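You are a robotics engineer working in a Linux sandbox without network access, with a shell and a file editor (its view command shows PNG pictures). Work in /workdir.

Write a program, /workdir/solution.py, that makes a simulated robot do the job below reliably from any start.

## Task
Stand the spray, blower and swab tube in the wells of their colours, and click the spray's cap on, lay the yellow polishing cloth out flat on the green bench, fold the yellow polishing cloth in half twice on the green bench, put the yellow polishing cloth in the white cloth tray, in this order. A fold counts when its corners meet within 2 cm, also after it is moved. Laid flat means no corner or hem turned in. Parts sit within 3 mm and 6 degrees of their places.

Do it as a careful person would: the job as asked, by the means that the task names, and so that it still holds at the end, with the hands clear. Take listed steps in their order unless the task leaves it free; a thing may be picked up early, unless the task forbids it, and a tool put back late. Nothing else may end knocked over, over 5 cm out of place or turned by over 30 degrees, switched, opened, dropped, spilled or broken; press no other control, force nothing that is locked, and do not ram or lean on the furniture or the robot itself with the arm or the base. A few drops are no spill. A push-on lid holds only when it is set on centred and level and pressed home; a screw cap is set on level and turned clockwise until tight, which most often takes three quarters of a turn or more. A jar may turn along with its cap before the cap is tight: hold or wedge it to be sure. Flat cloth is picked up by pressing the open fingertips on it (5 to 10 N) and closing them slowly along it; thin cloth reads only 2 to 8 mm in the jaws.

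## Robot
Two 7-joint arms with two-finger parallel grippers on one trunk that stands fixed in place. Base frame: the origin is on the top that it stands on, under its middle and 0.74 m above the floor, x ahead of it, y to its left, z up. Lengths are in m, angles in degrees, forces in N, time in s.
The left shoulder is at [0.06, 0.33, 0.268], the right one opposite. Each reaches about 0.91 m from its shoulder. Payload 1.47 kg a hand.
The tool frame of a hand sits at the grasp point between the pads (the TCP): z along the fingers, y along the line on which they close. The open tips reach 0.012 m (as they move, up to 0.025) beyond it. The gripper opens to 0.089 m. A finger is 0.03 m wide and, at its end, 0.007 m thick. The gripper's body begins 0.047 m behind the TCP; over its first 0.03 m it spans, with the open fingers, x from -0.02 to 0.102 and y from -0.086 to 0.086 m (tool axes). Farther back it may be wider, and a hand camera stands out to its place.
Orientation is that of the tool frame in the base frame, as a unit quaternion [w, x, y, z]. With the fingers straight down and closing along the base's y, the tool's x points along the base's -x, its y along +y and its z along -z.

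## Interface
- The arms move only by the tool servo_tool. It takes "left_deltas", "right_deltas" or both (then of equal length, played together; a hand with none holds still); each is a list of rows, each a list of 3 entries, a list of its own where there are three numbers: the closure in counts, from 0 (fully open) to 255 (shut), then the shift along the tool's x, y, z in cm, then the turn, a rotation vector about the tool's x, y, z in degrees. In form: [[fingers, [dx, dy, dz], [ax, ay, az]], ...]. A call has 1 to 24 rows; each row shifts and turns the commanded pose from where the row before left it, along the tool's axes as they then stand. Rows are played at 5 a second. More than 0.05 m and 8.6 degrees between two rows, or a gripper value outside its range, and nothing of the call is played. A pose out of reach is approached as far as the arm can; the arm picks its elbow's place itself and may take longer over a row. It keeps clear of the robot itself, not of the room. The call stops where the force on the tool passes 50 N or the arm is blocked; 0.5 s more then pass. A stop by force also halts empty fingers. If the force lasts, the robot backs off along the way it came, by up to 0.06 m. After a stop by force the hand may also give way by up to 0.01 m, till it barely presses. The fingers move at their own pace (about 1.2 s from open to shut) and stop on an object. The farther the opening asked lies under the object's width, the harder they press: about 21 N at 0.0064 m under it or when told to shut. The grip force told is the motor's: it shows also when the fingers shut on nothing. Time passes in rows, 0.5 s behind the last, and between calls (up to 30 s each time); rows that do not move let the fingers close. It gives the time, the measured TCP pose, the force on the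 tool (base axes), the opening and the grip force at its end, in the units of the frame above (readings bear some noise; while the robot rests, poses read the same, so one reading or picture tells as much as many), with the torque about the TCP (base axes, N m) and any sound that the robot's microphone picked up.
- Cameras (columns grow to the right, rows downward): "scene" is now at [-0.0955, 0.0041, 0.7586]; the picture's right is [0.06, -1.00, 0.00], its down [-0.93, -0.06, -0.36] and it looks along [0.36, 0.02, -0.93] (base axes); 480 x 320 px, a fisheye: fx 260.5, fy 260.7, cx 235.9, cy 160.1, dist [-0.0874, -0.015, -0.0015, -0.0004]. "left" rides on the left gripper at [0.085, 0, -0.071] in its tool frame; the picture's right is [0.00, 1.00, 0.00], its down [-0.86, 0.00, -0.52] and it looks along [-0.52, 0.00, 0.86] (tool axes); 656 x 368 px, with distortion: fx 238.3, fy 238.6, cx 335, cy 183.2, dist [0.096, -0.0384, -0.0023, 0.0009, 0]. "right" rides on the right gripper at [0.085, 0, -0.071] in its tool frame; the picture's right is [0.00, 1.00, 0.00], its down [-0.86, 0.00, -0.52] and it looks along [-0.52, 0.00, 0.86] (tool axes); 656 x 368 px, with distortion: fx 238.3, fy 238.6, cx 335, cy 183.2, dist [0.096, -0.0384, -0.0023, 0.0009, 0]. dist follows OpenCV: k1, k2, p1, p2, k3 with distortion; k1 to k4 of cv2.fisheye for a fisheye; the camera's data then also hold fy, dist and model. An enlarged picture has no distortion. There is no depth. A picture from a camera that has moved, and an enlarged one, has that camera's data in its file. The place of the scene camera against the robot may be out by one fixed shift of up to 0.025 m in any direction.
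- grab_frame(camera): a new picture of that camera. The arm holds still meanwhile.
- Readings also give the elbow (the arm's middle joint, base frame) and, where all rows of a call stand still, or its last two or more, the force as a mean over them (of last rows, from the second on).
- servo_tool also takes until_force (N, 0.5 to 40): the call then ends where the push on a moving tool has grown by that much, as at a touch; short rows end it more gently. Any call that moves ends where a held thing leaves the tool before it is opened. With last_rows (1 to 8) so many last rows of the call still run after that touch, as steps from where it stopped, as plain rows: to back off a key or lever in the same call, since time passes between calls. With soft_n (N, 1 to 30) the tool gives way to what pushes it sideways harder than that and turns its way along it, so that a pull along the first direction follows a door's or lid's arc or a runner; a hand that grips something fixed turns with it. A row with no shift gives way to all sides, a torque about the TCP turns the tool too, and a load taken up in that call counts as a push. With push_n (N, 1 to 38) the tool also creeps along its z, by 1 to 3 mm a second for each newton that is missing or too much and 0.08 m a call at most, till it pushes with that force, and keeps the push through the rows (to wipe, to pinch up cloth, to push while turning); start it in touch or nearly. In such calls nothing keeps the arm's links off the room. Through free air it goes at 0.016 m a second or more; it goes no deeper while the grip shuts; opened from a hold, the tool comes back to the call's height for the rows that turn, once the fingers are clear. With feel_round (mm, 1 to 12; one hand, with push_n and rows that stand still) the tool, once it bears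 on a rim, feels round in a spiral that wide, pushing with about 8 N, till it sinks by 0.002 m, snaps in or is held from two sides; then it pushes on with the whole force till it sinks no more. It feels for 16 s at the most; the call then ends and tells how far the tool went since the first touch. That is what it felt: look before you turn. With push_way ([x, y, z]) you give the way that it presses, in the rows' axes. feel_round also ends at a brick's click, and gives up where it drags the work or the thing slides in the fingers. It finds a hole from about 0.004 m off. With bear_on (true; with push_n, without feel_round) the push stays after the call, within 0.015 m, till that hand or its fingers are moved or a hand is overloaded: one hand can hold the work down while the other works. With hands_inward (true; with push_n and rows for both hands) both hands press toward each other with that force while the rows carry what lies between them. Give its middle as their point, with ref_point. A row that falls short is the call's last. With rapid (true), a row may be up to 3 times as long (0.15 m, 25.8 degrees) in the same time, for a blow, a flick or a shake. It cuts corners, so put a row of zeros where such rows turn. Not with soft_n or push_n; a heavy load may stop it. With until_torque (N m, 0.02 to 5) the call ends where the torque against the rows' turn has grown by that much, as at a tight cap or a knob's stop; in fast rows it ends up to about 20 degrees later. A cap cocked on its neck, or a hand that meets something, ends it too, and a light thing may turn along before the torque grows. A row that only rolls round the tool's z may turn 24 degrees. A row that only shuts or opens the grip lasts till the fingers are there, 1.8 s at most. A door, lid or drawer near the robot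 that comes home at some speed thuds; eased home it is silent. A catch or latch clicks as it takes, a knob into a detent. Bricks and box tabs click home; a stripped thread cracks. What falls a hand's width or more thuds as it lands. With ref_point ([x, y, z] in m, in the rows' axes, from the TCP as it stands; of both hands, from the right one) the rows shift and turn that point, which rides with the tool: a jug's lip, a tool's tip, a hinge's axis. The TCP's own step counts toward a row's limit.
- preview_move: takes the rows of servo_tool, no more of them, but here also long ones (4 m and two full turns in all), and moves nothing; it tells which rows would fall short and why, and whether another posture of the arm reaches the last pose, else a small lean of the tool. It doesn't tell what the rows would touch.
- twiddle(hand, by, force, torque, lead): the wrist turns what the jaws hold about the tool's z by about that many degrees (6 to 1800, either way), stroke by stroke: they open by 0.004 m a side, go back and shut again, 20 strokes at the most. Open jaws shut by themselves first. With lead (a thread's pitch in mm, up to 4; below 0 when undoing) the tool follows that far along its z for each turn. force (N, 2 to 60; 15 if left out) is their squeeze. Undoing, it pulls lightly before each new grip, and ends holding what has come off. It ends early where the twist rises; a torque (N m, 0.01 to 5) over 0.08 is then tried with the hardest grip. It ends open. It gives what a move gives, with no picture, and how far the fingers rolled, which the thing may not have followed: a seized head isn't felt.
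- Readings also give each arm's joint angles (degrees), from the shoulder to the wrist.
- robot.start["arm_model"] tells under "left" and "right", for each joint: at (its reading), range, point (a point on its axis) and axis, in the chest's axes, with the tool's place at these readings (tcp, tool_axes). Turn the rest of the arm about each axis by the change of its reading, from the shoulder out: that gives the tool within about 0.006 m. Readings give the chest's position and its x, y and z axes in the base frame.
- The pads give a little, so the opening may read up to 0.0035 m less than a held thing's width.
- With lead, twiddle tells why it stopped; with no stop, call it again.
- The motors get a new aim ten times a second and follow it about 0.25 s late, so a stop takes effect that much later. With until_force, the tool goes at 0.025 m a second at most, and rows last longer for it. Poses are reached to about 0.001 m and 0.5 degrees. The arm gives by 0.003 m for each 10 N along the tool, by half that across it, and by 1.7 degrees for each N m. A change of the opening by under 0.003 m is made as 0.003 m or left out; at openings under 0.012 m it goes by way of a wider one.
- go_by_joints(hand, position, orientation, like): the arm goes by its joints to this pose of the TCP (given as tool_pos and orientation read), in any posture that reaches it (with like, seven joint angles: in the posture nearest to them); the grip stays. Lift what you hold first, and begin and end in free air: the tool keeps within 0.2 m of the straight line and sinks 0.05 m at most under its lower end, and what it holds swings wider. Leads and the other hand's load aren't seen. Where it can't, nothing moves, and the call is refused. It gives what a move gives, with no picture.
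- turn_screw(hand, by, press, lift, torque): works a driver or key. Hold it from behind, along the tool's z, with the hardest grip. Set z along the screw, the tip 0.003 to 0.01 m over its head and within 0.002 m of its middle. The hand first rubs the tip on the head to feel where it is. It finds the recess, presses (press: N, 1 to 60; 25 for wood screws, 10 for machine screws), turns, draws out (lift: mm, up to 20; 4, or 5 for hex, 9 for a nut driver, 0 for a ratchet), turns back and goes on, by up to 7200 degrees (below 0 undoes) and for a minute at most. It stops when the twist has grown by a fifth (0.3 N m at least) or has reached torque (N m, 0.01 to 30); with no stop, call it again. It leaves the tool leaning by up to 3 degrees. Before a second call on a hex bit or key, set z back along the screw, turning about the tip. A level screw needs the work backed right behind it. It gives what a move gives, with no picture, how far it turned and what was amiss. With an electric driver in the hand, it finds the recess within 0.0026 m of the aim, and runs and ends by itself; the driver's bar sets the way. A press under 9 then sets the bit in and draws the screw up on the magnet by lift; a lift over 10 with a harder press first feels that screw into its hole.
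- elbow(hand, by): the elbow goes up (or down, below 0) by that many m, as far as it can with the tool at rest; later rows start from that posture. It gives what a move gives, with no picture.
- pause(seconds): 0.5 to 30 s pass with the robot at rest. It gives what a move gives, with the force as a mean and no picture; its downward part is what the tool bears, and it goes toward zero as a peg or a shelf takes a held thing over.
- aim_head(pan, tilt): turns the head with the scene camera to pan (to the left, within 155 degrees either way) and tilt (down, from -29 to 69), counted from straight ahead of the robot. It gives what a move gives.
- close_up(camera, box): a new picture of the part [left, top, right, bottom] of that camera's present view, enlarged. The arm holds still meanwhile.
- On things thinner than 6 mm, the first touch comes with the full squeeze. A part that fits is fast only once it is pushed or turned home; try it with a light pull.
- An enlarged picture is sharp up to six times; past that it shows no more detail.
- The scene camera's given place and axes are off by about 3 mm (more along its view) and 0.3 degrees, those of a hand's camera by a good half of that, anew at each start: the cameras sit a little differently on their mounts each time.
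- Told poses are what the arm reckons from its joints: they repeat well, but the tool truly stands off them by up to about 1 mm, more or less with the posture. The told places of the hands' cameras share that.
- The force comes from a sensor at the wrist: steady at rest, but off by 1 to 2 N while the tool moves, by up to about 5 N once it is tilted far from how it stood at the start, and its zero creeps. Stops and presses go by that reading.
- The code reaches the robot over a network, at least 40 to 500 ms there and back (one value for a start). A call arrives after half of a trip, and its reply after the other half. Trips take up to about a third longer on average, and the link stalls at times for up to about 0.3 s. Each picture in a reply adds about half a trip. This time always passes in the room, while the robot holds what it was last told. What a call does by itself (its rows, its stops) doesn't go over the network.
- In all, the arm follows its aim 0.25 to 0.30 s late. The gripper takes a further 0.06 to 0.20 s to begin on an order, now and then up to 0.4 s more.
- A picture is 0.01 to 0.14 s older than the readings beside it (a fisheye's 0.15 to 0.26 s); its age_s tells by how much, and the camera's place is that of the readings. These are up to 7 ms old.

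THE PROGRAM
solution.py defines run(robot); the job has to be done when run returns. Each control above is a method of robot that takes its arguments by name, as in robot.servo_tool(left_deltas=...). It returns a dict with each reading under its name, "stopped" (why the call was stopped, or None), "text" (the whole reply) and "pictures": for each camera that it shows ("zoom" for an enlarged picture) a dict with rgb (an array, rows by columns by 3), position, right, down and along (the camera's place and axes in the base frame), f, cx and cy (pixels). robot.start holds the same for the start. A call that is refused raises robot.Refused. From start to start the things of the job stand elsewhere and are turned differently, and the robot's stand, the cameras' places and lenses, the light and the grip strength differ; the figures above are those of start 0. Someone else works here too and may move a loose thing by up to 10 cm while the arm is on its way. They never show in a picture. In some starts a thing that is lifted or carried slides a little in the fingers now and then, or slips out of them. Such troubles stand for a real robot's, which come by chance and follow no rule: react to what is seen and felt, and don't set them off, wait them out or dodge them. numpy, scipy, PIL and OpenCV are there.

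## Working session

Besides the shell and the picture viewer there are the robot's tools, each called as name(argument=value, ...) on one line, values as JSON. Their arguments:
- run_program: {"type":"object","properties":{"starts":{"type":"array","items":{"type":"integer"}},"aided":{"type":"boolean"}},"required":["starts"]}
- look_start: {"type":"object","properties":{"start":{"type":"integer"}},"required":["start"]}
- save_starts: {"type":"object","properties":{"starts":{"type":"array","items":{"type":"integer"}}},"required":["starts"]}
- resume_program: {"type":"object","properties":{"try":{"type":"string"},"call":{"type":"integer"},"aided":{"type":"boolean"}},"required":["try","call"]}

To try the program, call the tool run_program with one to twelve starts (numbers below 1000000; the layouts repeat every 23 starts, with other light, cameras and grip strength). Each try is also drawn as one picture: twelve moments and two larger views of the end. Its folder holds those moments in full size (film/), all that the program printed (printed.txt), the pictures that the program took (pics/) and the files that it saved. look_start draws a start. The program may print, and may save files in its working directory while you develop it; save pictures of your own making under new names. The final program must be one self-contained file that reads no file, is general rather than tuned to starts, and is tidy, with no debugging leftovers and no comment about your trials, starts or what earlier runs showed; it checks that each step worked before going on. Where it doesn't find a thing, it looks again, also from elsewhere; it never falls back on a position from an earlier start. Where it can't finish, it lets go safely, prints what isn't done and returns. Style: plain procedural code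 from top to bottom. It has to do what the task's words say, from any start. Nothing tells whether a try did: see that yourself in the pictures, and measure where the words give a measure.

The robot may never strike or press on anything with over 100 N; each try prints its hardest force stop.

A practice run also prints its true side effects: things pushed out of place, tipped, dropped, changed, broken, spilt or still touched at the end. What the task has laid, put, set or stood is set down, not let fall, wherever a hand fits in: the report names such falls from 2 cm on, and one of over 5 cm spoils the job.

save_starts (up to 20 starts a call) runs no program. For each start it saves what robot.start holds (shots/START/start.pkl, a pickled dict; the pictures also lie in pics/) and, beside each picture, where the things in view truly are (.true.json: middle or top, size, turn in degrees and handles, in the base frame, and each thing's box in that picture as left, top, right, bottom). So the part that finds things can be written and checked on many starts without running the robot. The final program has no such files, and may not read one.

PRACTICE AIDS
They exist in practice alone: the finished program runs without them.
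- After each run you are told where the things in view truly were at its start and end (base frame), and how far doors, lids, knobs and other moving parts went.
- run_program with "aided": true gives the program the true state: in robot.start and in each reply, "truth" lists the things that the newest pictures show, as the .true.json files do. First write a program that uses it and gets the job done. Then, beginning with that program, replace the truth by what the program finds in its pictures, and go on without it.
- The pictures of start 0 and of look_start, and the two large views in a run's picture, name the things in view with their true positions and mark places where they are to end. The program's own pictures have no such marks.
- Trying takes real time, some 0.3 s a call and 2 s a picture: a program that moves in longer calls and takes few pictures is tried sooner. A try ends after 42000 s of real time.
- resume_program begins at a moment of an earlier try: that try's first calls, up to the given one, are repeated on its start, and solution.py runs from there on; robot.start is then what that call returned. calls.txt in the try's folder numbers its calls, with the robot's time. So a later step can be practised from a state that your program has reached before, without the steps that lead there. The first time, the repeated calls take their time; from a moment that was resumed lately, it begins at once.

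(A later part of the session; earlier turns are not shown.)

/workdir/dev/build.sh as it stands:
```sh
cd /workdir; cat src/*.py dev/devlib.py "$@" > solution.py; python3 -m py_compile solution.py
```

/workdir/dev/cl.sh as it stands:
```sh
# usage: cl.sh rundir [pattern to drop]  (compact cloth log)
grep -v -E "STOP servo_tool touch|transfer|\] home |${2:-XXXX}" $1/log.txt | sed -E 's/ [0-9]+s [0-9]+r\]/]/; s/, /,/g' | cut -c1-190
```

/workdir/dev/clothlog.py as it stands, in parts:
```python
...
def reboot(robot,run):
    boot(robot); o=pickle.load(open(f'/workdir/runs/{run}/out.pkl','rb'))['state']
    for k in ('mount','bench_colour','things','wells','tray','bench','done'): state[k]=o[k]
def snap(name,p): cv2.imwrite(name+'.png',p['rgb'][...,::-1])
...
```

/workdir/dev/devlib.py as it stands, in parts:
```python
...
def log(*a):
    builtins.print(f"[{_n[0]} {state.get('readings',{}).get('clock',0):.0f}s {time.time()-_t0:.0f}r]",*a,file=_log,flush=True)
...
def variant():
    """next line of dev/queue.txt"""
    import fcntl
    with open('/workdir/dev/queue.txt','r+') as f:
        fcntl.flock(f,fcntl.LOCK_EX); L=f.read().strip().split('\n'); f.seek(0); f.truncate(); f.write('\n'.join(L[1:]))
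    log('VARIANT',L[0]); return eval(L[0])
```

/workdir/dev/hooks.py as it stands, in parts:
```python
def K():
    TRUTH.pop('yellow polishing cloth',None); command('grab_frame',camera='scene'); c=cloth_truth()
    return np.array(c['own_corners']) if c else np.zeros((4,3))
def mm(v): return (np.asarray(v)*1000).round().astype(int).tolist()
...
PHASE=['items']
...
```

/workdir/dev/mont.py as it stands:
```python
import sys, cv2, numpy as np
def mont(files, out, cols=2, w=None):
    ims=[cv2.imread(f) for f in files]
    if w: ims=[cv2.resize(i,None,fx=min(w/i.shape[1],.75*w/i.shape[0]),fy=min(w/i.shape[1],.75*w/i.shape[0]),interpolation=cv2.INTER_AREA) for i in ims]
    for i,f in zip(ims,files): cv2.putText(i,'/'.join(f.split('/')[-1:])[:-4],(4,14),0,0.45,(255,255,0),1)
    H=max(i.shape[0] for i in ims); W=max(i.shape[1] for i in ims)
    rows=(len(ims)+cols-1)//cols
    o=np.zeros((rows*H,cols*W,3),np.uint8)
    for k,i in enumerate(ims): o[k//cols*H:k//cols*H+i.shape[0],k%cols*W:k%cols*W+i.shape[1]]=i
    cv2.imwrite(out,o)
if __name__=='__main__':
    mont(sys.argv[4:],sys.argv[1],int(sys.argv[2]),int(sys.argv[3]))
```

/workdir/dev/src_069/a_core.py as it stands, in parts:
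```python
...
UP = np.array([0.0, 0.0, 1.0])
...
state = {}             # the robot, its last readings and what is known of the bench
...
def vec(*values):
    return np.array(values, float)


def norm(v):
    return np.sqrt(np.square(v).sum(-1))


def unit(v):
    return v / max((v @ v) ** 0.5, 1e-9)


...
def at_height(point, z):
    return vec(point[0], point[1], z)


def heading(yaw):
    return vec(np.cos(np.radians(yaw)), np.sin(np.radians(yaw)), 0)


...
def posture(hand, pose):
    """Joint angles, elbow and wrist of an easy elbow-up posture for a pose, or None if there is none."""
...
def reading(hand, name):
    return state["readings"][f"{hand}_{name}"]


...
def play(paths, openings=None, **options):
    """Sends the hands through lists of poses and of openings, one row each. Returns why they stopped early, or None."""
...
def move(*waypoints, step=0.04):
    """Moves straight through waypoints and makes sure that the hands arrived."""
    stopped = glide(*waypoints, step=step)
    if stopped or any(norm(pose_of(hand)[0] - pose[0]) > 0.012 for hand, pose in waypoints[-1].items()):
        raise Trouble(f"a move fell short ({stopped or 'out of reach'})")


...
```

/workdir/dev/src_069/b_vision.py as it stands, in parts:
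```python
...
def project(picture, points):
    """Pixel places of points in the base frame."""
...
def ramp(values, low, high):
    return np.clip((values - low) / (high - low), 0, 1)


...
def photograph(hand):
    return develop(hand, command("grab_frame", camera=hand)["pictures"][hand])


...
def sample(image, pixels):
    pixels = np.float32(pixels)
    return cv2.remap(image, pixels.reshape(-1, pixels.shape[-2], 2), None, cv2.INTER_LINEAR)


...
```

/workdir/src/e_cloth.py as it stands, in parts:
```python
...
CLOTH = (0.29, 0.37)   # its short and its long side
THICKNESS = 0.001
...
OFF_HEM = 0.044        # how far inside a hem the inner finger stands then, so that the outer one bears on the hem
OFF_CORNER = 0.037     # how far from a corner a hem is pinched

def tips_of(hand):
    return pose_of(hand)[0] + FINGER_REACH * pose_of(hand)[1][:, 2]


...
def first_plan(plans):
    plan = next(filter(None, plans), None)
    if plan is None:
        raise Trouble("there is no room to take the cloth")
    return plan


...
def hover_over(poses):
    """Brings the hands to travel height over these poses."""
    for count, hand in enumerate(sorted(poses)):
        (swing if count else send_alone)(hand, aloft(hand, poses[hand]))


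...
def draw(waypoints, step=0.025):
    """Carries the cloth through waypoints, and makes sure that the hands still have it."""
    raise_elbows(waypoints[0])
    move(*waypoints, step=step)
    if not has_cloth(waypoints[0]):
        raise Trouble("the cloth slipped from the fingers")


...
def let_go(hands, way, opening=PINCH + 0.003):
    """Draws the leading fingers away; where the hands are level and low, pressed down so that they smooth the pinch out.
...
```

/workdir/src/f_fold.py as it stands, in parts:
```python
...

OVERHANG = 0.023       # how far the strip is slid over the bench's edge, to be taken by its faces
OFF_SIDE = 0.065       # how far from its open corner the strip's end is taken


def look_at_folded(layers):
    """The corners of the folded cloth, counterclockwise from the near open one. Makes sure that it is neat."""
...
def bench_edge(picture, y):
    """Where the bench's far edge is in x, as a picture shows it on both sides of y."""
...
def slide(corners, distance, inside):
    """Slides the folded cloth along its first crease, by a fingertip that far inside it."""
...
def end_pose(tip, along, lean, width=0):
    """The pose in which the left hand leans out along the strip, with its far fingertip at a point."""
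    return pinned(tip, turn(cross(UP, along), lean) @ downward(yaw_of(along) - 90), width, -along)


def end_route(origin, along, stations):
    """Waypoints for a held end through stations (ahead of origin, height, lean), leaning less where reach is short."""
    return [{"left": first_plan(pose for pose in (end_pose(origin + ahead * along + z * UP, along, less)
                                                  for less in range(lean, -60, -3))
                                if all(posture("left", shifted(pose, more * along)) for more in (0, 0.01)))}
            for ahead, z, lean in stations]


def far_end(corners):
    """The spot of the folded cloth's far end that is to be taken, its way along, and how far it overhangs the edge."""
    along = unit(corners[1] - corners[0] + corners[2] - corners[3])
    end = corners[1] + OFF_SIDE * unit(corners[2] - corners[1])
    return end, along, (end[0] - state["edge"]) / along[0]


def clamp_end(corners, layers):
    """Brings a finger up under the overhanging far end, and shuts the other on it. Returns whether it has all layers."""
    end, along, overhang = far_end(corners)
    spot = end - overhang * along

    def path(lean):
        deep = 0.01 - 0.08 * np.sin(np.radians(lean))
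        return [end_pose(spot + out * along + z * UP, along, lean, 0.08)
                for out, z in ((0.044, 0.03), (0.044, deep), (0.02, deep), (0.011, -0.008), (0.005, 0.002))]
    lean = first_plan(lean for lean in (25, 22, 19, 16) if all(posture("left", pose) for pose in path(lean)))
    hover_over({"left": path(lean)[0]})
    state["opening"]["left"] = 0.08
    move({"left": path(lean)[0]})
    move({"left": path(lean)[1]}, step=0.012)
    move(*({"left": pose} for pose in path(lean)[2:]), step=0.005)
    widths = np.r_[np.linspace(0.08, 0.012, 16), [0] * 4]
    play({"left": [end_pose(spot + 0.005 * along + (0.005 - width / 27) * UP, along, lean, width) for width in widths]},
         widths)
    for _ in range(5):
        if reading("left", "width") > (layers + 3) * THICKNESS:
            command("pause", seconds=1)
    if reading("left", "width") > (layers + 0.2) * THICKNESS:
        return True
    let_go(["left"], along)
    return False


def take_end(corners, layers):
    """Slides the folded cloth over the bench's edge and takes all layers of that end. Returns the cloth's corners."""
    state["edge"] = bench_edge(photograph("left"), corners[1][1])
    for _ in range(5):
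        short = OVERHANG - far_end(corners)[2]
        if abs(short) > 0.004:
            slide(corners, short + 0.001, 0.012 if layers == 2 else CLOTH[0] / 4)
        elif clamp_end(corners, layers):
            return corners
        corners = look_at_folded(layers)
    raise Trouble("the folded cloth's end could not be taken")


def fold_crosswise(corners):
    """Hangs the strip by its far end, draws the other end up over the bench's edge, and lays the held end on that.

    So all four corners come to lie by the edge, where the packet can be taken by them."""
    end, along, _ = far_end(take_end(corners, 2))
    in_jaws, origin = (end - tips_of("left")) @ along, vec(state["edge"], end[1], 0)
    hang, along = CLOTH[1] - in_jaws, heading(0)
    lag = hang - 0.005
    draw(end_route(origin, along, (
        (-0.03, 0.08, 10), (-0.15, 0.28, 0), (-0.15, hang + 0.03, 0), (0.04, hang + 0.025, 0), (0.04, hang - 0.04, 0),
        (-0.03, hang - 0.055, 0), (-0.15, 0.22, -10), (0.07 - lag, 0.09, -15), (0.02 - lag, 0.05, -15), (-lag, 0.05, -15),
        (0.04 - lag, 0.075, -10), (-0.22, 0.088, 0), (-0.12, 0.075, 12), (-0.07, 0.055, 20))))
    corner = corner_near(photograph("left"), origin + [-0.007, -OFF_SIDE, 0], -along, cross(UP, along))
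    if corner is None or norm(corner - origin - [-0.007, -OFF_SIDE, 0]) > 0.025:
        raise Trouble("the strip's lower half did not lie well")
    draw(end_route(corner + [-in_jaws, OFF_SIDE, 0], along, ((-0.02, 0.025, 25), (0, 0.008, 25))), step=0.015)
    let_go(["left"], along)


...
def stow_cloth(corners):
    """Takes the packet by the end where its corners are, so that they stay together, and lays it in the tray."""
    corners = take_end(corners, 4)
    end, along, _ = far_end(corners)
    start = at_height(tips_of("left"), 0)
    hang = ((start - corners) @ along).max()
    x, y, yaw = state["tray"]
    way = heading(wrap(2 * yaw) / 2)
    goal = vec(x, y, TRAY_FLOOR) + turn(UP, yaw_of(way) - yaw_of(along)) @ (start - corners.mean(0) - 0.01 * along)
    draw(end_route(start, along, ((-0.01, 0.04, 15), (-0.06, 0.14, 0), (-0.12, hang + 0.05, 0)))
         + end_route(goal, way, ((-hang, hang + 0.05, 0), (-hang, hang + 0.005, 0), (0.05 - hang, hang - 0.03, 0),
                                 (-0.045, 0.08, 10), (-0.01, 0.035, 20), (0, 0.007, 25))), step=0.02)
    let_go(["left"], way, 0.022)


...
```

View /tmp/m.png

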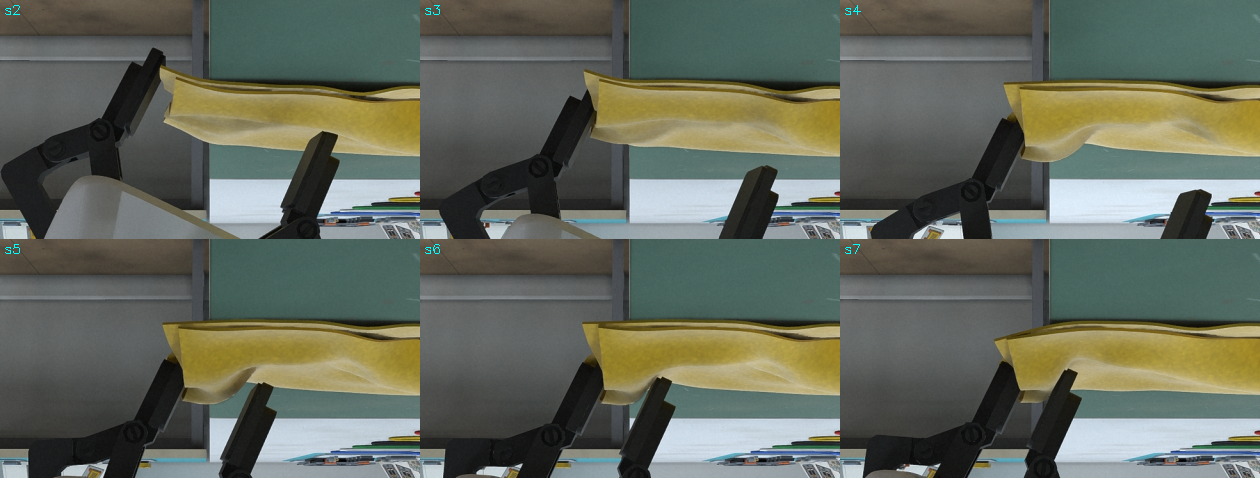

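```bash
cd /workdir; cat > dev/e38.py <<'E'
def try_clamp(corners,off,x0,x1,x2,rise,slow,tag):
    global OFF_SIDE
    OFF_SIDE=off
    end, along, overhang = far_end(corners); lean=25
    deep = 0.007 - 0.086 * np.sin(np.radians(lean))
    path=[end_pose(end + out * along + z * UP, along, lean, 0.086) for out, z in ((0.02, 0.03), (0.02, deep), (x0, deep), (x1, -0.008), (x2, 0.002))]
    hover_over({"left": path[0]}); state["opening"]["left"] = 0.086
    move({"left": path[0]}); move({"left": path[1]}, step=0.012)
    move(*({"left": p} for p in path[2:]), step=0.005)
    widths=np.r_[np.linspace(.086,.036,5),np.linspace(.032,.012,slow),[0]*4]
    play({"left": [end_pose(end + x2 * along + (0.005 - width / 27+rise*ramp(-width,-.034,-.012)) * UP, along, lean, width) for width in widths]},widths)
    w=reading('left','width'); k=K()
    tip=tips_of('left')
    move(*end_route(at_height(tip,0), along, ((-0.01,.035,20),(-0.045, 0.07, 15),)),step=.02)
    p=photograph('left'); g=np.stack([*np.meshgrid(state['edge']+np.arange(-.01,.025,.002),np.arange(corners[1][1]-.01,corners[2][1]+.01,.004)),],-1); g=np.dstack([g,0*g[...,0]])
    left=(sample(p['colour']['yellow'],project(p,g))>.45).mean(); snap(tag,p); k2=K()
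    log(tag,'off',off,'o',mm(overhang),'w',w,reading('left','width'),'left',round(left,3),mm(k[:2]),mm(k2[:2]))
    move(*end_route(at_height(tip,0), along, ((-0.01,.035,20),(0,.006,25))),step=.015)
    let_go(['left'],along)
def run(robot):
    v=variant()
    reboot(robot,'069_start10'); PHASE[0]='fold2'
    corners=look_at_folded(2); state["edge"]=bench_edge(photograph("left"), corners[1][1])
    for i,off in enumerate((.065,.11,.025,.085,.045,.12)):
        for _ in range(2):
            short=.018-far_end(corners)[2]
            if abs(short)>.004: slide(corners,short+.001,.012); corners=look_at_folded(2)
        try_clamp(corners,off,*v,f'c{i}')
        corners=look_at_folded(2)
E
printf '%s\n' '-.004,-.012,-.014,0,3' '-.009,-.011,-.011,0,6' '-.009,-.011,-.011,.008,6' '-.009,-.012,-.014,.010,6' > dev/queue.txt
sh dev/build.sh dev/clothlog.py dev/hooks.py dev/e38.py; ls runs | tail -3; cat runs/076*/calls.txt | head -3
```

```text
074_start8
075_start10
076_start10
1 3.5 s go_by_joints
2 9.2 s go_by_joints
3 9.3 s grab_frame
```

resume_program(try="069_start10", call=251, aided=true)

```text
start 10: the program crashed; ended at 572 s after 63 calls; force stops 0; side effects: none; picture: runs/077_start10/film.png
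truly, at the start (base frame, m): cleaner spray middle [0.314, -0.363, 0.055], turned -36.0 degrees; dust blower middle [0.551, -0.38, 0.063], turned -41.0 degrees; swab tube middle [0.482, -0.378, 0.045], turned -113.0 degrees; spray cap middle [0.38, -0.385, 0.015], turned -95.0 degrees; yellow polishing cloth middle [0.341, 0.171, 0.017], its own corners [[0.399, 0.141, 0.001], [0.453, 0.197, 0.004], [0.281, 0.252, 0.001], [0.294, 0.036, 0.002]], 26% lying open; green bench top [0.21, 0.0, 0.0], turned 90.0 degrees; white cloth tray top [0.43, -0.22, 0.004], turned 90.0 degrees; white cloth tray middle [0.43, -0.22, 0.013], turned 90.0 degrees
truly, at the end (base frame, m): cleaner spray middle [0.241, -0.25, 0.06], turned -36.0 degrees; dust blower middle [0.241, -0.186, 0.068], turned -41.0 degrees; swab tube middle [0.241, -0.126, 0.05], turned -83.0 degrees; spray cap middle [0.241, -0.25, 0.106], turned -95.0 degrees; yellow polishing cloth middle [0.462, 0.134, 0.002], its own corners [[0.616, 0.051, 0.0], [0.62, 0.05, -0.03], [0.271, 0.078, 0.001], [0.283, 0.078, 0.006]], 48% lying open; green bench top [0.21, 0.0, 0.0], turned 90.0 degrees; white cloth tray top [0.43, -0.22, 0.004], turned 90.0 degrees; white cloth tray middle [0.43, -0.22, 0.013], turned 90.0 degrees
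Traceback (most recent call last):
  File "solution.py", line 1865, in run
    corners=look_at_folded(2)
  File "solution.py", line 1795, in w
    r=g(*a,**k); f(r,*a); return r
  File "solution.py", line 1465, in look_at_folded
    raise Trouble("the cloth's corners do not meet")
<run_path>.Trouble: the cloth's corners do not meet
```

resume_program(try="069_start10", call=251, aided=true)

```text
start 10: the program ran to its end; ended at 735 s after 161 calls; force stops 0; side effects: none; picture: runs/078_start10/film.png
truly, at the start (base frame, m): cleaner spray middle [0.314, -0.363, 0.055], turned -36.0 degrees; dust blower middle [0.551, -0.38, 0.063], turned -41.0 degrees; swab tube middle [0.482, -0.378, 0.045], turned -113.0 degrees; spray cap middle [0.38, -0.385, 0.015], turned -95.0 degrees; yellow polishing cloth middle [0.341, 0.171, 0.017], its own corners [[0.399, 0.141, 0.001], [0.453, 0.197, 0.004], [0.281, 0.252, 0.001], [0.294, 0.036, 0.002]], 26% lying open; green bench top [0.21, 0.0, 0.0], turned 90.0 degrees; white cloth tray top [0.43, -0.22, 0.004], turned 90.0 degrees; white cloth tray middle [0.43, -0.22, 0.013], turned 90.0 degrees
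truly, at the end (base frame, m): cleaner spray middle [0.241, -0.25, 0.06], turned -36.0 degrees; dust blower middle [0.241, -0.186, 0.068], turned -41.0 degrees; swab tube middle [0.241, -0.126, 0.05], turned -83.0 degrees; spray cap middle [0.241, -0.25, 0.106], turned -95.0 degrees; yellow polishing cloth middle [0.448, 0.136, 0.003], its own corners [[0.631, 0.065, -0.006], [0.633, 0.063, -0.01], [0.26, 0.067, 0.001], [0.271, 0.066, 0.005]], 52% lying open; green bench top [0.21, 0.0, 0.0], turned 90.0 degrees; white cloth tray top [0.43, -0.22, 0.004], turned 90.0 degrees; white cloth tray middle [0.43, -0.22, 0.013], turned 90.0 degrees
```

resume_program(try="069_start10", call=251, aided=true)

```text
start 10: the program ran to its end; ended at 770 s after 181 calls; force stops 0; side effects: none; picture: runs/079_start10/film.png
truly, at the start (base frame, m): cleaner spray middle [0.314, -0.363, 0.055], turned -36.0 degrees; dust blower middle [0.551, -0.38, 0.063], turned -41.0 degrees; swab tube middle [0.482, -0.378, 0.045], turned -113.0 degrees; spray cap middle [0.38, -0.385, 0.015], turned -95.0 degrees; yellow polishing cloth middle [0.341, 0.171, 0.017], its own corners [[0.399, 0.141, 0.001], [0.453, 0.197, 0.004], [0.281, 0.252, 0.001], [0.294, 0.036, 0.002]], 26% lying open; green bench top [0.21, 0.0, 0.0], turned 90.0 degrees; white cloth tray top [0.43, -0.22, 0.004], turned 90.0 degrees; white cloth tray middle [0.43, -0.22, 0.013], turned 90.0 degrees
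truly, at the end (base frame, m): cleaner spray middle [0.241, -0.25, 0.06], turned -36.0 degrees; dust blower middle [0.241, -0.186, 0.068], turned -41.0 degrees; swab tube middle [0.241, -0.126, 0.05], turned -83.0 degrees; spray cap middle [0.241, -0.25, 0.106], turned -95.0 degrees; yellow polishing cloth middle [0.446, 0.135, 0.003], its own corners [[0.627, 0.061, -0.001], [0.634, 0.065, -0.002], [0.26, 0.062, 0.001], [0.27, 0.062, 0.006]], 51% lying open; green bench top [0.21, 0.0, 0.0], turned 90.0 degrees; white cloth tray top [0.43, -0.22, 0.004], turned 90.0 degrees; white cloth tray middle [0.43, -0.22, 0.013], turned 90.0 degrees
```

```bash
cd /workdir; for d in runs/077* runs/078* runs/079*; do echo $d; sh dev/cl.sh $d 'shape'; done
```

```text
runs/077_start10
[0] VARIANT -.004,-.012,-.014,0,3
[14] c0 off 0.065 o 15 w 0.0032 0.0029 left 0.0 [[624,51,8],[628,54,9]] [[590,61,73],[593,62,73]]
[27] slid -4 [[624,51,0],[630,52,-3],[255,72,1],[266,71,6]] gaps [7,376,12,359] [370,365] tips [[329,199,40]]
[40] c1 off 0.11 o 25 w 0.004 0.0032 left 0.231 [[630,52,0],[635,53,-1]] [[615,65,61],[625,72,50]]
[56] c2 off 0.025 o 23 w 0.0019 0.0016 left 0.56 [[615,55,11],[612,52,-29]] [[568,58,73],[624,51,-29]]
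runs/078_start10
[0] VARIANT -.009,-.011,-.011,0,6
[14] c0 off 0.065 o 15 w 0.0029 0.0024 left 0.003 [[623,51,6],[628,53,7]] [[593,60,70],[598,63,70]]
[30] c1 off 0.11 o 24 w 0.0032 0.0032 left 0.118 [[627,53,1],[633,53,-1]] [[613,65,57],[617,65,58]]
[43] slid -5 [[625,56,-2],[631,56,-5],[257,71,1],[268,70,6]] gaps [7,374,12,357] [368,363] tips [[328,200,40]]
[53] slid -5 [[622,58,0],[628,58,-3],[254,70,1],[265,70,6]] gaps [7,374,12,357] [368,363] tips [[326,200,41]]
[66] c2 off 0.025 o 17 w 0.0029 0.0029 left 0.0 [[621,58,17],[623,60,18]] [[574,60,82],[575,62,83]]
[79] slid -3 [[627,56,0],[632,57,-2],[257,68,1],[268,68,6]] gaps [5,375,12,359] [370,364] tips [[327,198,40]]
[92] c3 off 0.085 o 23 w 0.0029 0.0029 left 0.02 [[629,57,4],[634,58,3]] [[603,66,66],[606,65,67]]
[105] slid -5 [[626,59,0],[632,59,-3],[257,68,1],[268,67,6]] gaps [7,375,12,358] [369,364] tips [[326,198,41]]
[115] slid -4 [[624,61,1],[630,61,-1],[255,67,1],[266,67,6]] gaps [6,375,12,358] [369,364] tips [[323,198,41]]
[128] c4 off 0.045 o 19 w 0.0024 0.0024 left 0.0 [[625,60,13],[627,61,13]] [[579,62,79],[582,63,80]]
[141] slid -4 [[628,62,-1],[632,61,-4],[257,65,1],[268,65,6]] gaps [5,375,12,360] [371,364] tips [[325,197,41]]
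[154] c5 off 0.12 o 22 w 0.0024 0.0024 left 0.192 [[630,62,1],[634,61,-1]] [[619,78,51],[627,79,43]]
runs/079_start10
[0] VARIANT -.009,-.011,-.011,.008,6
[14] c0 off 0.065 o 15 w 0.0024 0.0024 left 0.001 [[620,51,8],[626,52,9]] [[594,61,66],[598,63,66]]
[30] c1 off 0.11 o 23 w 0.0032 0.0032 left 0.118 [[626,50,1],[633,52,0]] [[615,63,52],[618,64,52]]
[43] slid -5 [[624,52,-1],[631,53,-4],[257,68,1],[267,67,6]] gaps [8,374,11,357] [367,364] tips [[328,197,40]]
[53] slid -5 [[622,55,0],[628,55,-2],[255,67,1],[265,66,6]] gaps [6,373,11,357] [367,363] tips [[324,197,41]]
[66] c2 off 0.025 o 18 w 0.0029 0.0024 left 0.0 [[619,55,17],[621,58,19]] [[573,56,74],[575,59,77]]
[79] slid -3 [[628,54,-1],[632,56,-2],[258,65,1],[269,64,6]] gaps [5,374,12,359] [370,363] tips [[327,195,40]]
[89] slid -3 [[627,55,0],[631,57,-1],[257,64,1],[268,64,6]] gaps [5,374,12,359] [370,363] tips [[326,195,41]]
[102] c3 off 0.085 o 23 w 0.0024 0.0029 left 0.012 [[628,55,7],[632,58,7]] [[606,64,61],[607,66,61]]
[115] slid -5 [[627,57,0],[632,59,-1],[258,63,1],[269,63,6]] gaps [5,374,12,358] [369,363] tips [[324,195,41]]
[125] slid -3 [[626,58,1],[631,60,1],[257,62,1],[268,62,6]] gaps [5,374,12,358] [369,363] tips [[324,194,40]]
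[138] c4 off 0.045 o 21 w 0.0024 0.0024 left 0.0 [[620,54,10],[626,61,18]] [[579,55,68],[581,61,75]]
[151] slid -4 [[626,58,0],[635,62,-1],[259,61,1],[269,61,6]] gaps [10,376,11,357] [367,366] tips [[325,194,40]]
[161] slid -4 [[623,60,1],[632,64,1],[257,60,1],[268,60,6]] gaps [10,375,12,355] [366,364] tips [[322,193,41]]
[174] c5 off 0.12 o 19 w 0.0024 0.0024 left 0.136 [[626,60,1],[634,64,2]] [[623,79,35],[626,81,38]]
```

```bash
cd /workdir
for d in runs/067_* runs/069_*; do echo $d; grep -A3 -B1 FOLD2 $d/log.txt | grep -E "corner|FOLD2|shape" | sed -E 's/ [0-9]+s [0-9]+r\]/]/; s/, /,/g; s/tips.*//' | cut -c1-150; done
```

```text
runs/067_start18
[304] corner [7,-13] truth-found [[-1,-1,1],[-4,2,3]]
[308] FOLD2 [[621,43,4],[614,46,13],[618,43,1],[618,44,3]] gaps [12,13,2,3] [4,11] 
[318] shape [190,146,190,149] 4 open 0.26 [[431,47],[621,43],[625,189],[434,196]]
runs/067_start2
[336] corner [2,11] truth-found [[-1,1,2],[0,2,4]]
[340] FOLD2 [[610,62,5],[608,62,2],[608,61,7],[609,63,6]] gaps [4,5,2,2] [3,4] 
[350] shape [149,190,147,188] 4 open 0.26 [[420,205],[420,56],[610,61],[608,208]]
runs/067_start4
[704] corner [-1,-5] truth-found [[-3,3,1],[-1,3,4]]
[708] FOLD2 [[605,56,7],[607,56,5],[604,57,3],[601,56,1]] gaps [3,4,4,7] [4,7] 
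[718] shape [150,192,147,190] 3 open 0.26 [[418,205],[415,56],[607,55],[608,202]]
runs/067_start9
[472] corner [-1,-11] truth-found [[-4,2,3],[-3,4,4]]
[476] FOLD2 [[551,-21,1],[554,-19,2],[552,-20,8],[539,1,9]] gaps [4,6,25,26] [7,26] 
[486] shape [189,146,186,150] 4 open 0.26 [[365,-17],[554,-23],[559,124],[374,132]]
runs/069_start0
[336] corner [1,0] truth-found [[1,5,14],[-10,9,11]]
[340] FOLD2 [[612,50,16],[602,53,11],[612,48,19],[608,47,17]] gaps [12,14,5,5] [4,10] 
[350] shape [150,186,146,190] 3 open 0.25 [[424,193],[427,44],[613,44],[614,189]]
runs/069_start1
[271] corner [2,1] truth-found [[-1,3,1],[-2,2,2]]
[275] FOLD2 [[606,64,2],[607,65,1],[605,60,7],[606,63,3]] gaps [2,8,5,1] [6,3] 
[285] shape [148,188,151,191] 5 open 0.26 [[418,207],[419,59],[607,60],[608,212]]
runs/069_start10
[265] corner [-9,-16] truth-found [[-4,1,4]]
[269] FOLD2 [[585,52,3],[437,161,11],[619,162,-28],[594,29,4]] gaps [184,186,139,25] [119,205] 
[279] shape [186,166,180,172] 19 open 0.29 [[410,29],[595,41],[622,205],[442,198]]
[522] corner [4,5] truth-found [[-4,2,2],[-1,4,3]]
[526] FOLD2 [[612,57,5],[609,55,2],[611,56,14],[610,58,10]] gaps [5,12,5,5] [9,9] 
[536] shape [149,189,145,185] 3 open 0.26 [[429,203],[425,54],[614,54],[614,199]]
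runs/069_start3
[268] corner [5,-4] truth-found [[-4,1,2],[-1,5,2]]
[272] FOLD2 [[615,44,14],[610,43,10],[617,47,2],[613,43,1]] gaps [6,11,6,13] [13,9] 
[282] shape [150,189,148,190] 5 open 0.26 [[428,194],[428,44],[617,42],[618,190]]
runs/069_start5
[327] corner [-3,-22] truth-found [[-4,-2,1],[-2,7,4]]
[331] FOLD2 [[603,26,6],[603,30,11],[601,25,1],[604,32,3]] gaps [6,11,8,7] [5,8] 
[341] shape [189,146,187,152] 2 open 0.26 [[415,34],[603,27],[610,173],[423,185]]
runs/069_start6
[187] corner [0,-12] truth-found [[-3,-1,1],[-1,3,3]]
[191] FOLD2 [[609,36,4],[608,41,10],[608,37,1],[611,40,3]] gaps [8,10,5,5] [3,8] 
[201] shape [190,148,187,150] 3 open 0.26 [[422,44],[611,37],[615,185],[429,193]]
runs/069_start7
[360] corner [1,8] truth-found [[0,5,1],[0,1,9]]
[364] FOLD2 [[558,-1,11],[563,4,4],[557,2,3],[557,6,1]] gaps [10,6,4,12] [9,7] 
[374] shape [148,191,154,192] 8 open 0.27 [[367,145],[370,-3],[561,-2],[559,153]]
runs/069_start8
[284] corner [1,-1] truth-found [[-2,3,1],[-1,1,7]]
[288] FOLD2 [[609,35,12],[608,33,9],[610,31,6],[608,33,1]] gaps [4,4,6,11] [7,8] 
[298] shape [188,147,188,150] 3 open 0.25 [[422,32],[611,30],[615,177],[427,182]]
```

```bash
cd /workdir; python3 - <<'E'
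import re
p='src/f_fold.py'; s=open(p).read()
a=s.index('def clamp_end'); b=s.index('def take_end')
s=s[:a]+'''def left_at_edge(corners):
    """Whether cloth still lies at the bench's edge, now that the end has been lifted."""
    x, y = np.meshgrid(state["edge"] + np.arange(-0.01, 0.025, 0.002), np.linspace(corners[1][1], corners[2][1], 40))
    picture = photograph("left")
    return (sample(picture["colour"]["yellow"], project(picture, np.stack([x, y, 0 * x], -1))) > 0.45).mean() > 0.12


def clamp_end(corners, layers):
    """Raises a finger under the overhanging far end, shuts the other on it and lifts. Returns whether all layers came."""
    spot, along, _ = far_end(corners)

    def path(lean):
        deep = 0.007 - 0.086 * np.sin(np.radians(lean))
        return [{"left": end_pose(spot + out * along + z * UP, along, lean, 0.086)}
                for out, z in ((0.031, 0.03), (0.031, deep), (0.002, deep), (0, -0.008), (0, 0.002))]
    lean = first_plan(lean for lean in (25, 22, 19, 16) if all(posture("left", way["left"]) for way in path(lean)))
    hover_over(path(lean)[0])
    state["opening"]["left"] = 0.086
    move(path(lean)[0])
    move(path(lean)[1], step=0.012)
    move(*path(lean)[2:], step=0.005)
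    widths = np.r_[np.linspace(0.086, 0.036, 5), np.linspace(0.032, 0.012, 6), [0] * 4]
    heights = np.interp(widths, (0.012, 0.034, 0.086), (0.009, 0.004, 0.002))
    play({"left": [end_pose(spot + z * UP, along, lean, width) for z, width in zip(heights, widths)]}, widths)
    if 0.1 < reading("left", "width") / THICKNESS - layers < 3.5:
        move(*end_route(spot, along, ((-0.01, 0.035, 20), (-0.045, 0.07, 15))), step=0.02)
        if not left_at_edge(corners):
            return True
        move(*end_route(spot, along, ((-0.01, 0.035, 20), (0, 0.006, 25))), step=0.015)
    let_go(["left"], along)
    return False


'''+s[b:]
s=s.replace('''OVERHANG = 0.023 ''','''OVERHANG = 0.019 ''').replace('''OFF_SIDE = 0.065       # how far from its open corner the strip's end is taken
''','''OFF_SIDE = 0.07        # how far from its open corner the strip's end is taken
IN_JAWS = 0.011        # and how far from that end
''')
s=s.replace('''    end = corners[1] + OFF_SIDE * unit(corners[2] - corners[1])
    return end, along, (end[0] - state["edge"]) / along[0]''','''    end = corners[1] + OFF_SIDE * unit(corners[2] - corners[1])
    return end - IN_JAWS * along, along, (end[0] - state["edge"]) / along[0]''')
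s=s.replace('''    for _ in range(5):
        short = OVERHANG''','''    for _ in range(7):
        short = OVERHANG''')
s=s.replace('''    end, along, _ = far_end(take_end(corners, 2))
    in_jaws, origin = (end - tips_of("left")) @ along, vec(state["edge"], end[1], 0)
    hang, along = CLOTH[1] - in_jaws, heading(0)
''','''    spot, _, _ = far_end(take_end(corners, 2))
    origin, along, hang = vec(state["edge"], spot[1], 0), heading(0), CLOTH[1] - IN_JAWS - 0.003
''')
s=s.replace("(-0.03, 0.08, 10), (-0.15, 0.28, 0)","(-0.06, 0.11, 10), (-0.15, 0.28, 0)")
s=s.replace('''    if corner is None or norm(corner - origin - [-0.007, -OFF_SIDE, 0]) > 0.025:''','''    if corner is None or norm(corner - origin - [-0.007, -OFF_SIDE, 0]) > 0.036:''')
s=s.replace('''    draw(end_route(corner + [-in_jaws, OFF_SIDE, 0], along, ((-0.02, 0.025, 25), (0, 0.008, 25))), step=0.015)''','''    draw(end_route(corner + [-IN_JAWS - 0.002, OFF_SIDE, 0], along, ((-0.014, 0.04, 22), (0.002, 0.024, 25), (0, 0.008, 25))),
         step=0.015)''')
s=s.replace('''    end, along, _ = far_end(corners)
    start = at_height(tips_of("left"), 0)
''','''    start, along, _ = far_end(corners)
''')
s=s.replace("((-0.01, 0.04, 15), (-0.06, 0.14, 0),","((-0.06, 0.14, 0),").replace("(-0.045, 0.08, 10), (-0.01, 0.035, 20), (0, 0.007, 25)","(-0.04, 0.08, 10), (-0.003, 0.035, 20), (0, 0.007, 25)")
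open(p,'w').write(s)
E
sed -i 's/^OFF_CORNER = 0.037 /OFF_CORNER = 0.025 /' src/e_cloth.py
sed -E 's/ [0-9]+s [0-9]+r\]/]/; s/, /,/g' runs/069_start6/log.txt | head -40 | cut -c1-200
echo; for d in runs/067_* runs/069_* runs/07[234]_*; do grep -A3 FOLD1 $d/log.txt | grep -E "FOLD1|shape" | head -2| sed -E 's/ [0-9]+s [0-9]+r\]/]/; s/, /,/g; s/tips.*//; s/open.*//' | cut -c1-150 | tr '\n' ' '; echo; done
```

```text
[21] STOP servo_tool stopped in row 8 (right hand): touch
[22] transfer (spray,(right,-15,-20,0)) -> True
[24] home spray ([0.241,-0.25,0.06],0)
[37] STOP servo_tool stopped in row 5 (right hand): the held thing left the tool
[37] transfer (blower,(right,30,-10,30)) -> False
[41] TROUBLE there is no room to grip the blower
[41] TROUBLE there is no room to grip the swab tube
[56] STOP servo_tool stopped in row 5 (right hand): touch
[59] transfer (cap,(right,75,-30,75)) -> True
[61] home cap ([0.241,-0.25,0.106],0)
[66] transfer (blower,(right,17.81,-30,-165)([0.2,-0.01,0.0],[0.0,0.0,1.0])) -> False
[70] transfer (blower,(right,30,-10,30)) -> False
[74] transfer (blower,(right,17.09,-30,-165)([0.2,-0.01,0.0],[0.0,0.0,1.0])) -> False
[78] transfer (blower,(right,30,-10,30)) -> False
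[78] TROUBLE there is no room to grip the blower
[78] TROUBLE there is no room to grip the swab tube
[78] == spread
[84] shape [181,165,153,165] 71 open 0.25 [[200,181],[271,14],[393,125],[340,268]]
[90] pinch left 0.0032
[102] shape [225,353,134,384] 38 open 0.56 [[285,-5],[508,26],[502,379],[368,370]]
[109] pinch right 0.0029
[114] pinch left 0.0032
[116] STOP servo_tool stopped in row 4 (left hand): touch
[116] stretch 0.392
[129] shape [371,290,374,292] 3 open 1.0 [[288,347],[294,-24],[584,-23],[580,351]]
[130] FLAT [[587,-23,1],[296,-26,6],[289,348,1],[582,349,1]] gaps [291,374,293,372] [476,472] tips []
[130] == fold1
[134] corner [0,0] truth-found [[1,1,1]]
[139] pinch left 0.0029
[141] corner [-2,-1] truth-found [[2,2,6]]
[146] pinch right 0.0029
[151] corner [0,4] truth-found [[2,-2,2]]
[152] corner [3,5] truth-found [[-1,0,1]]
[154] held [[594,56,1],[594,87,3],[228,84,3],[223,57,3]] gaps [31,366,27,371] [367,372] tips [[262,101,5],[557,101,4]]
[161] FOLD1 [[594,50,1],[593,57,7],[227,55,3],[223,52,1]] gaps [9,366,5,371] [367,370] tips []
[166] shape [366,146,382,144] 5 open 0.51 [[228,57],[594,54],[598,200],[216,201]]
[166] == fold2
[173] slid 34 [[622,48,-1],[622,56,5],[252,72,3],[247,69,1]] gaps [10,370,6,376] [371,375] tips [[573,188,40]]
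[177] shape [372,146,381,143] 5 open 0.51 [[252,72],[623,51],[631,197],[251,216]]
[182] clamp True 0.0029

[278] FOLD1 [[598,56,1],[591,58,8],[231,46,12],[234,40,15]] gaps [10,360,7,365] [367,358]  [283] shape [144,376,148,381] 8  
[310] FOLD1 [[214,49,1],[224,52,4],[588,58,2],[585,54,1]] gaps [11,364,5,371] [374,361]  [315] shape [145,366,146,384] 6  
[678] FOLD1 [[587,62,3],[592,61,2],[217,58,1],[226,62,5]] gaps [5,375,11,361] [370,366]  [683] shape [146,368,146,380] 5  
[446] FOLD1 [[184,2,6],[182,-4,4],[548,-7,1],[531,17,3]] gaps [7,366,29,347] [364,350]  [451] shape [370,145,378,145] 5  
[310] FOLD1 [[216,43,1],[232,65,4],[589,52,5],[586,49,3]] gaps [27,357,5,370] [373,354]  [315] shape [142,374,148,380] 5  
[245] FOLD1 [[226,44,2],[225,53,4],[592,61,2],[593,61,1]] gaps [9,367,1,367] [366,368]  [250] shape [145,368,148,383] 6  
[239] FOLD1 [[584,54,3],[590,51,1],[218,53,1],[229,53,6]] gaps [7,372,12,355] [366,361]  [244] shape [143,372,147,377] 6  
[242] FOLD1 [[584,52,8],[583,49,8],[215,37,1],[217,47,3]] gaps [3,368,10,367] [369,366]  [247] shape [146,371,145,386] 6  
[301] FOLD1 [[598,49,1],[596,55,4],[231,56,14],[228,52,13]] gaps [7,365,5,370] [367,368]  [306] shape [368,148,387,145] 6  
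[161] FOLD1 [[594,50,1],[593,57,7],[227,55,3],[223,52,1]] gaps [9,366,5,371] [367,370]  [166] shape [366,146,382,144] 5  
[334] FOLD1 [[527,-8,4],[543,-2,1],[177,-15,1],[179,-1,6]] gaps [17,366,15,348] [350,364]  [339] shape [144,364,148,385] 12  
[248] FOLD1 [[573,53,10],[580,39,4],[205,39,1],[212,44,5]] gaps [17,375,9,361] [368,368]  [253] shape [374,143,380,147] 6  
[37] FOLD1 [[585,55,3],[588,53,2],[218,50,1],[224,51,6]] gaps [4,370,8,361] [367,364]  [42] shape [147,368,144,382] 8  
[36] FOLD1 [[587,55,2],[592,57,2],[221,51,1],[231,50,5]] gaps [5,371,11,356] [366,361]  [41] shape [145,368,144,384] 9  
[36] FOLD1 [[582,62,7],[584,52,4],[211,51,1],[216,55,4]] gaps [11,373,7,366] [371,368]  [41] shape [378,142,371,148] 8  
```

```bash
cd /workdir/runs/069_start6; sed -n 24,82p calls.txt | tr '\n' ';' | sed 's/ s / /g'; ls pics | head -50 | tr '\n' ' '
```

```text
24 44.6 close_up;25 46.8 elbow;26 48.5 servo_tool;27 50.4 go_by_joints;28 52.0 servo_tool;29 52.4 grab_frame;30 54.5 servo_tool;31 54.8 grab_frame;32 55.6 close_up;33 57.3 servo_tool;34 59.4 servo_tool;35 61.1 servo_tool;36 62.4 servo_tool;37 64.0 servo_tool;38 66.9 pause;39 68.6 servo_tool;40 71.1 go_by_joints;41 71.5 grab_frame;42 104.4 go_by_joints;43 106.0 servo_tool;44 106.4 grab_frame;45 108.9 servo_tool;46 109.2 grab_frame;47 110.4 close_up;48 112.2 servo_tool;49 114.3 servo_tool;50 116.2 servo_tool;51 117.5 servo_tool;52 120.2 servo_tool;53 120.6 close_up;54 122.0 servo_tool;55 125.1 servo_tool;56 127.0 servo_tool;57 129.0 servo_tool;58 131.2 servo_tool;59 132.7 servo_tool;60 134.1 servo_tool;61 134.5 close_up;62 138.0 servo_tool;63 140.9 go_by_joints;64 143.3 servo_tool;65 143.7 grab_frame;66 146.2 servo_tool;67 148.6 go_by_joints;68 150.2 servo_tool;69 150.6 grab_frame;70 153.2 servo_tool;71 155.8 go_by_joints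;72 157.4 servo_tool;73 157.8 grab_frame;74 160.2 servo_tool;75 162.7 go_by_joints;76 164.3 servo_tool;77 164.7 grab_frame;78 167.3 servo_tool;79 199.1 go_by_joints;80 201.5 go_by_joints;81 201.8 grab_frame;82 202.4 close_up;000_left.json 000_left.png 000_right.json 000_right.png 000_scene.json 000_scene.png 004_right.json 004_right.png 005_zoom.json 005_zoom.png 006_right.json 006_right.png 009_right.json 009_right.png 010_zoom.json 010_zoom.png 014_right.json 014_right.png 016_right.json 016_right.png 017_zoom.json 017_zoom.png 031_zoom.json 031_zoom.png 037_right.json 037_right.png 039_right.json 039_right.png 040_zoom.json 040_zoom.png 052_right.json 052_right.png 056_right.json 056_right.png 058_right.json 058_right.png 059_zoom.json 059_zoom.png 067_zoom.json 067_zoom.png 077_zoom.json 077_zoom.png 082_right.json 082_right.png 087_right.json 087_right.png 092_right.json 092_right.png 096_right.json 096_right.png 
```

```bash
cd /workdir/runs/069_start6/pics; python3 /workdir/dev/mont.py /tmp/m.png 3 500 039_right.png 052_right.png 082_right.png 087_right.png 092_right.png 096_right.png
```

```text
(no output)
```

View /tmp/m.png

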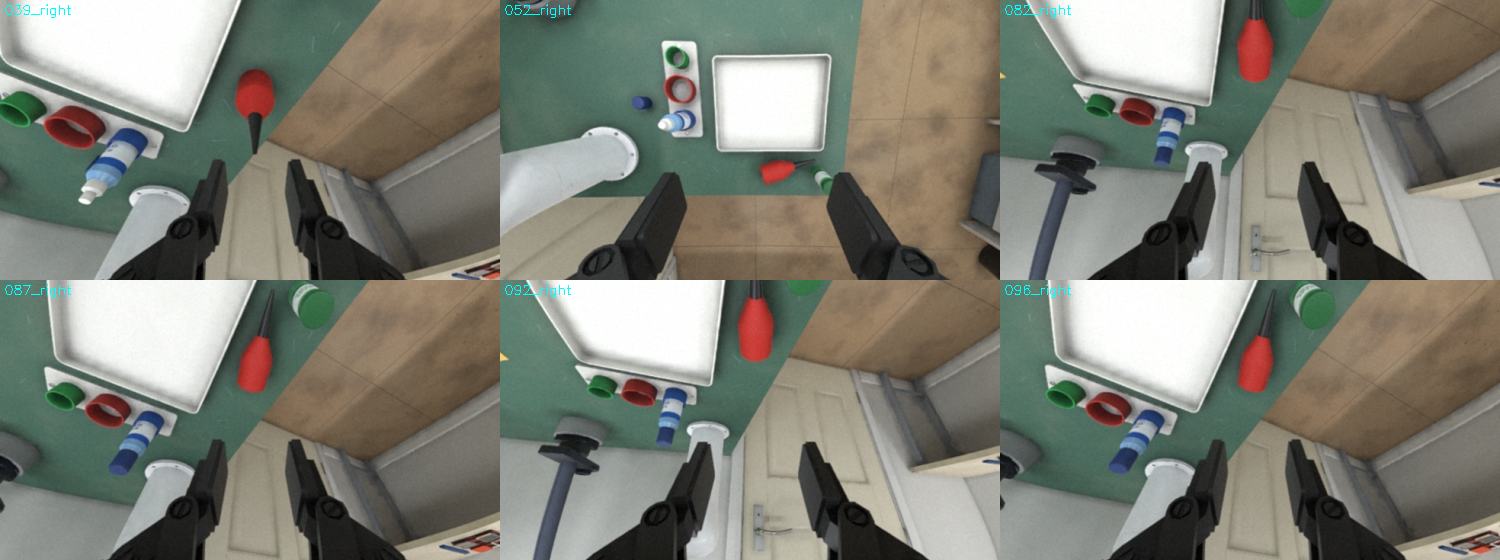

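```bash
cd /workdir; cat dev/e15.py; cat dev/plantest.py; grep -l "left the tool" runs/*/log.txt | tr '\n' ' '; grep -h "left the tool" runs/0[1256]*/log.txt | wc -l; ls runs | cut -d_ -f1 | uniq -c | awk '$1>3{printf "%s:%s ",$2,$1}'
```

```text
trace('choose_transfer','search_for','insert','set_cap_on','click_cap')
CUR={}; DROPPED=[]
_transfer=transfer
def transfer(name,plan,feel):
    CUR.clear(); CUR.update(name=name); log('believed',short(state['things'][name]),'true',true_place(name)); r=_transfer(name,plan,feel); log('transfer',r); return r
_pick=pick_up
def pick_up(name,plan):
    g=_pick(name,plan)
    if g: log('gripped w',reading(plan['hand'],'width'),short(state['things'][name]),true_place(name))
    else: log('not gripped',short(state['things'].get(name)),true_place(name))
    return g
_carry=carry
def carry(hand,route):
    n=CUR['name']
    if n not in DROPPED:
        DROPPED.append(n); glide({hand:route[0]},{hand:route[1]}); p=pose_of(hand); q=between(p,route[2],0.25)
        q=(q[0]+[0,0,0.01],q[1]@turn([1,0,0],14)@turn([0,1,0],-14)); glide({hand:q}); set_opening([hand],0.07); glide({hand:shifted(p,0.06*UP)}); set_opening([hand],0); photograph(hand); log('DROPPED',true_place(n)); return False
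    return _carry(hand,route)
def run(robot):
    boot(robot)
    try: survey_bench()
    except Trouble as t: log('TROUBLE',t); return
    for name in THINGS:
        try: put_home(name); log('DONE',name,true_place(name))
        except Trouble as t: log('TROUBLE',t,true_place(name)); print(t)
        if name=='spray' and 'spray' not in state['done']: return
    rise('right')
exec(open('/workdir/dev/off.py').read())
import json
def setup(s):
    T={t['name']+('T' if 'top' in t else ''):t for f in glob.glob(f'shots/{s}/pics/*.true.json') for t in json.load(open(f))['things']}
    c=vec(*T['green benchT']['top']); tray=c+[0.22,-0.22,0]
    state['tray']=vec(tray[0],tray[1],0); state['wells']={k:tray+[-0.189,d,WELL_FLOOR] for k,d in (('green',.095),('red',.034),('blue',-.029))}
    state['things']={n:(at_height(T[N]['centre'],0),UP) for n,N in NAMES.items() if N in T}
    g=bench_grid(0.005); state['bench']=(abs(g[...,0]-c[0])<0.39)&(abs(g[...,1]-c[1])<0.43)&(norm(g-vec(*T['yellow polishing cloth']['centre']))>0.15)
    return c
def solve(n):
    out=[]
    for k in range(5):
        try: p=choose_transfer(n)
        except Trouble: return out+['FAIL']
        out.append((p['hand'][0],round(p['yaw']),p['tilt'],round(p['goal_yaw']))+(() if p['home'] else (p['goal'][0][:2].round(2).tolist(),'up' if p['goal'][1][2]>.5 else 'lie')))
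        state['things'][n]=p['goal']
        if p['home']: return out
    return out+['LOOP']
if sys.argv[1]=='std':
  for s in range(23):
    setup(s); t=time.time(); print(s,[solve(n) for n in THINGS if n in state['things'] and (n!='cap' or 'spray' in state['things'])],round(time.time()-t))
    b=yaw_of(state["wells"]["red"] - shoulder("right")); over = at_height(state["wells"]["red"], TRAVEL_Z), downward(b, -15)
    assert posture('right',approach("right", shifted(over, 0.1 * heading(b) - 0.1 * UP))[0])
elif sys.argv[1]=='lie':
  rng=np.random.default_rng(int(sys.argv[2]))
  for k in range(24):
    s=rng.integers(23); c=setup(s); n=list(THINGS)[k%4]
    if len(state['things'])<4: continue
    for m in list(THINGS)[:k%4]: state['things'][m]=home_of(m)
    th=THINGS[n]
    while 1:
        mid=state['things'][n][0]*1+[*rng.normal(0,.06,2),0]; u=heading(rng.uniform(0,360)); mid[2]=floor_at(mid)+th['radius']
        sp=np.array([[*(mid+u*a*th['height']),th['radius']] for a in (-.4,-.2,0,.2,.4)])
        if gap_to_posts(sp,bench_posts(but=n))>0 and mid[1]>c[1]-.41 and mid[0]<c[0]+.37: break
    state['things'][n]=(mid-u*th['height']/2,u)
    if n=='cap' and k%8==7: state['things'][n]=(at_height(mid,.03),-UP)
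    t=time.time(); print(s,n,mid[:2].round(2),round(yaw_of(u)),'gap',round(gap_to_posts(sp,bench_posts(but=n)),3),solve(n),round(time.time()-t),flush=True)

if sys.argv[1]=='dbg':
 for st,n in ((0,'spray'),(4,'swab tube'),(13,'blower')):
  setup(st)
  for m in list(THINGS)[:list(THINGS).index(n)]: state['things'][m]=home_of(m)
  pl=state['things'][n]; posts=bench_posts(n); w=grip_of(n,pl)[1]; print(st,n,{k:v[0][:2].tolist() for k,v in state['things'].items()},home_of(n)[0])
  for tilt in (0,-10,-20,-30,-40,-48):
    held=in_tool(grip_pose(n,pl,0,tilt),pl)
    a=[(y,round(1000*c)) for y in range(-180,180,15) if (c:=clearance('right',approach('right',grip_pose(n,pl,y,tilt)),w+.026,posts))>0]
    b=[(y,round(1000*c)) for y in range(-180,180,15) if (c:=clearance('right',approach('right',set_pose(held,home_of(n),y)),w+.014,posts))>0]
    print(tilt,a,'|',b)
runs/008_start10/log.txt runs/017_start1/log.txt runs/022_start12/log.txt runs/022_start19/log.txt runs/024_start9/log.txt runs/044_start1/log.txt runs/051_start2/log.txt runs/051_start7/log.txt runs/069_start6/log.txt 8
006:12 016:12 017:4 018:4 019:8 021:4 022:4 024:8 028:8 051:4 067:4 069:8 
```

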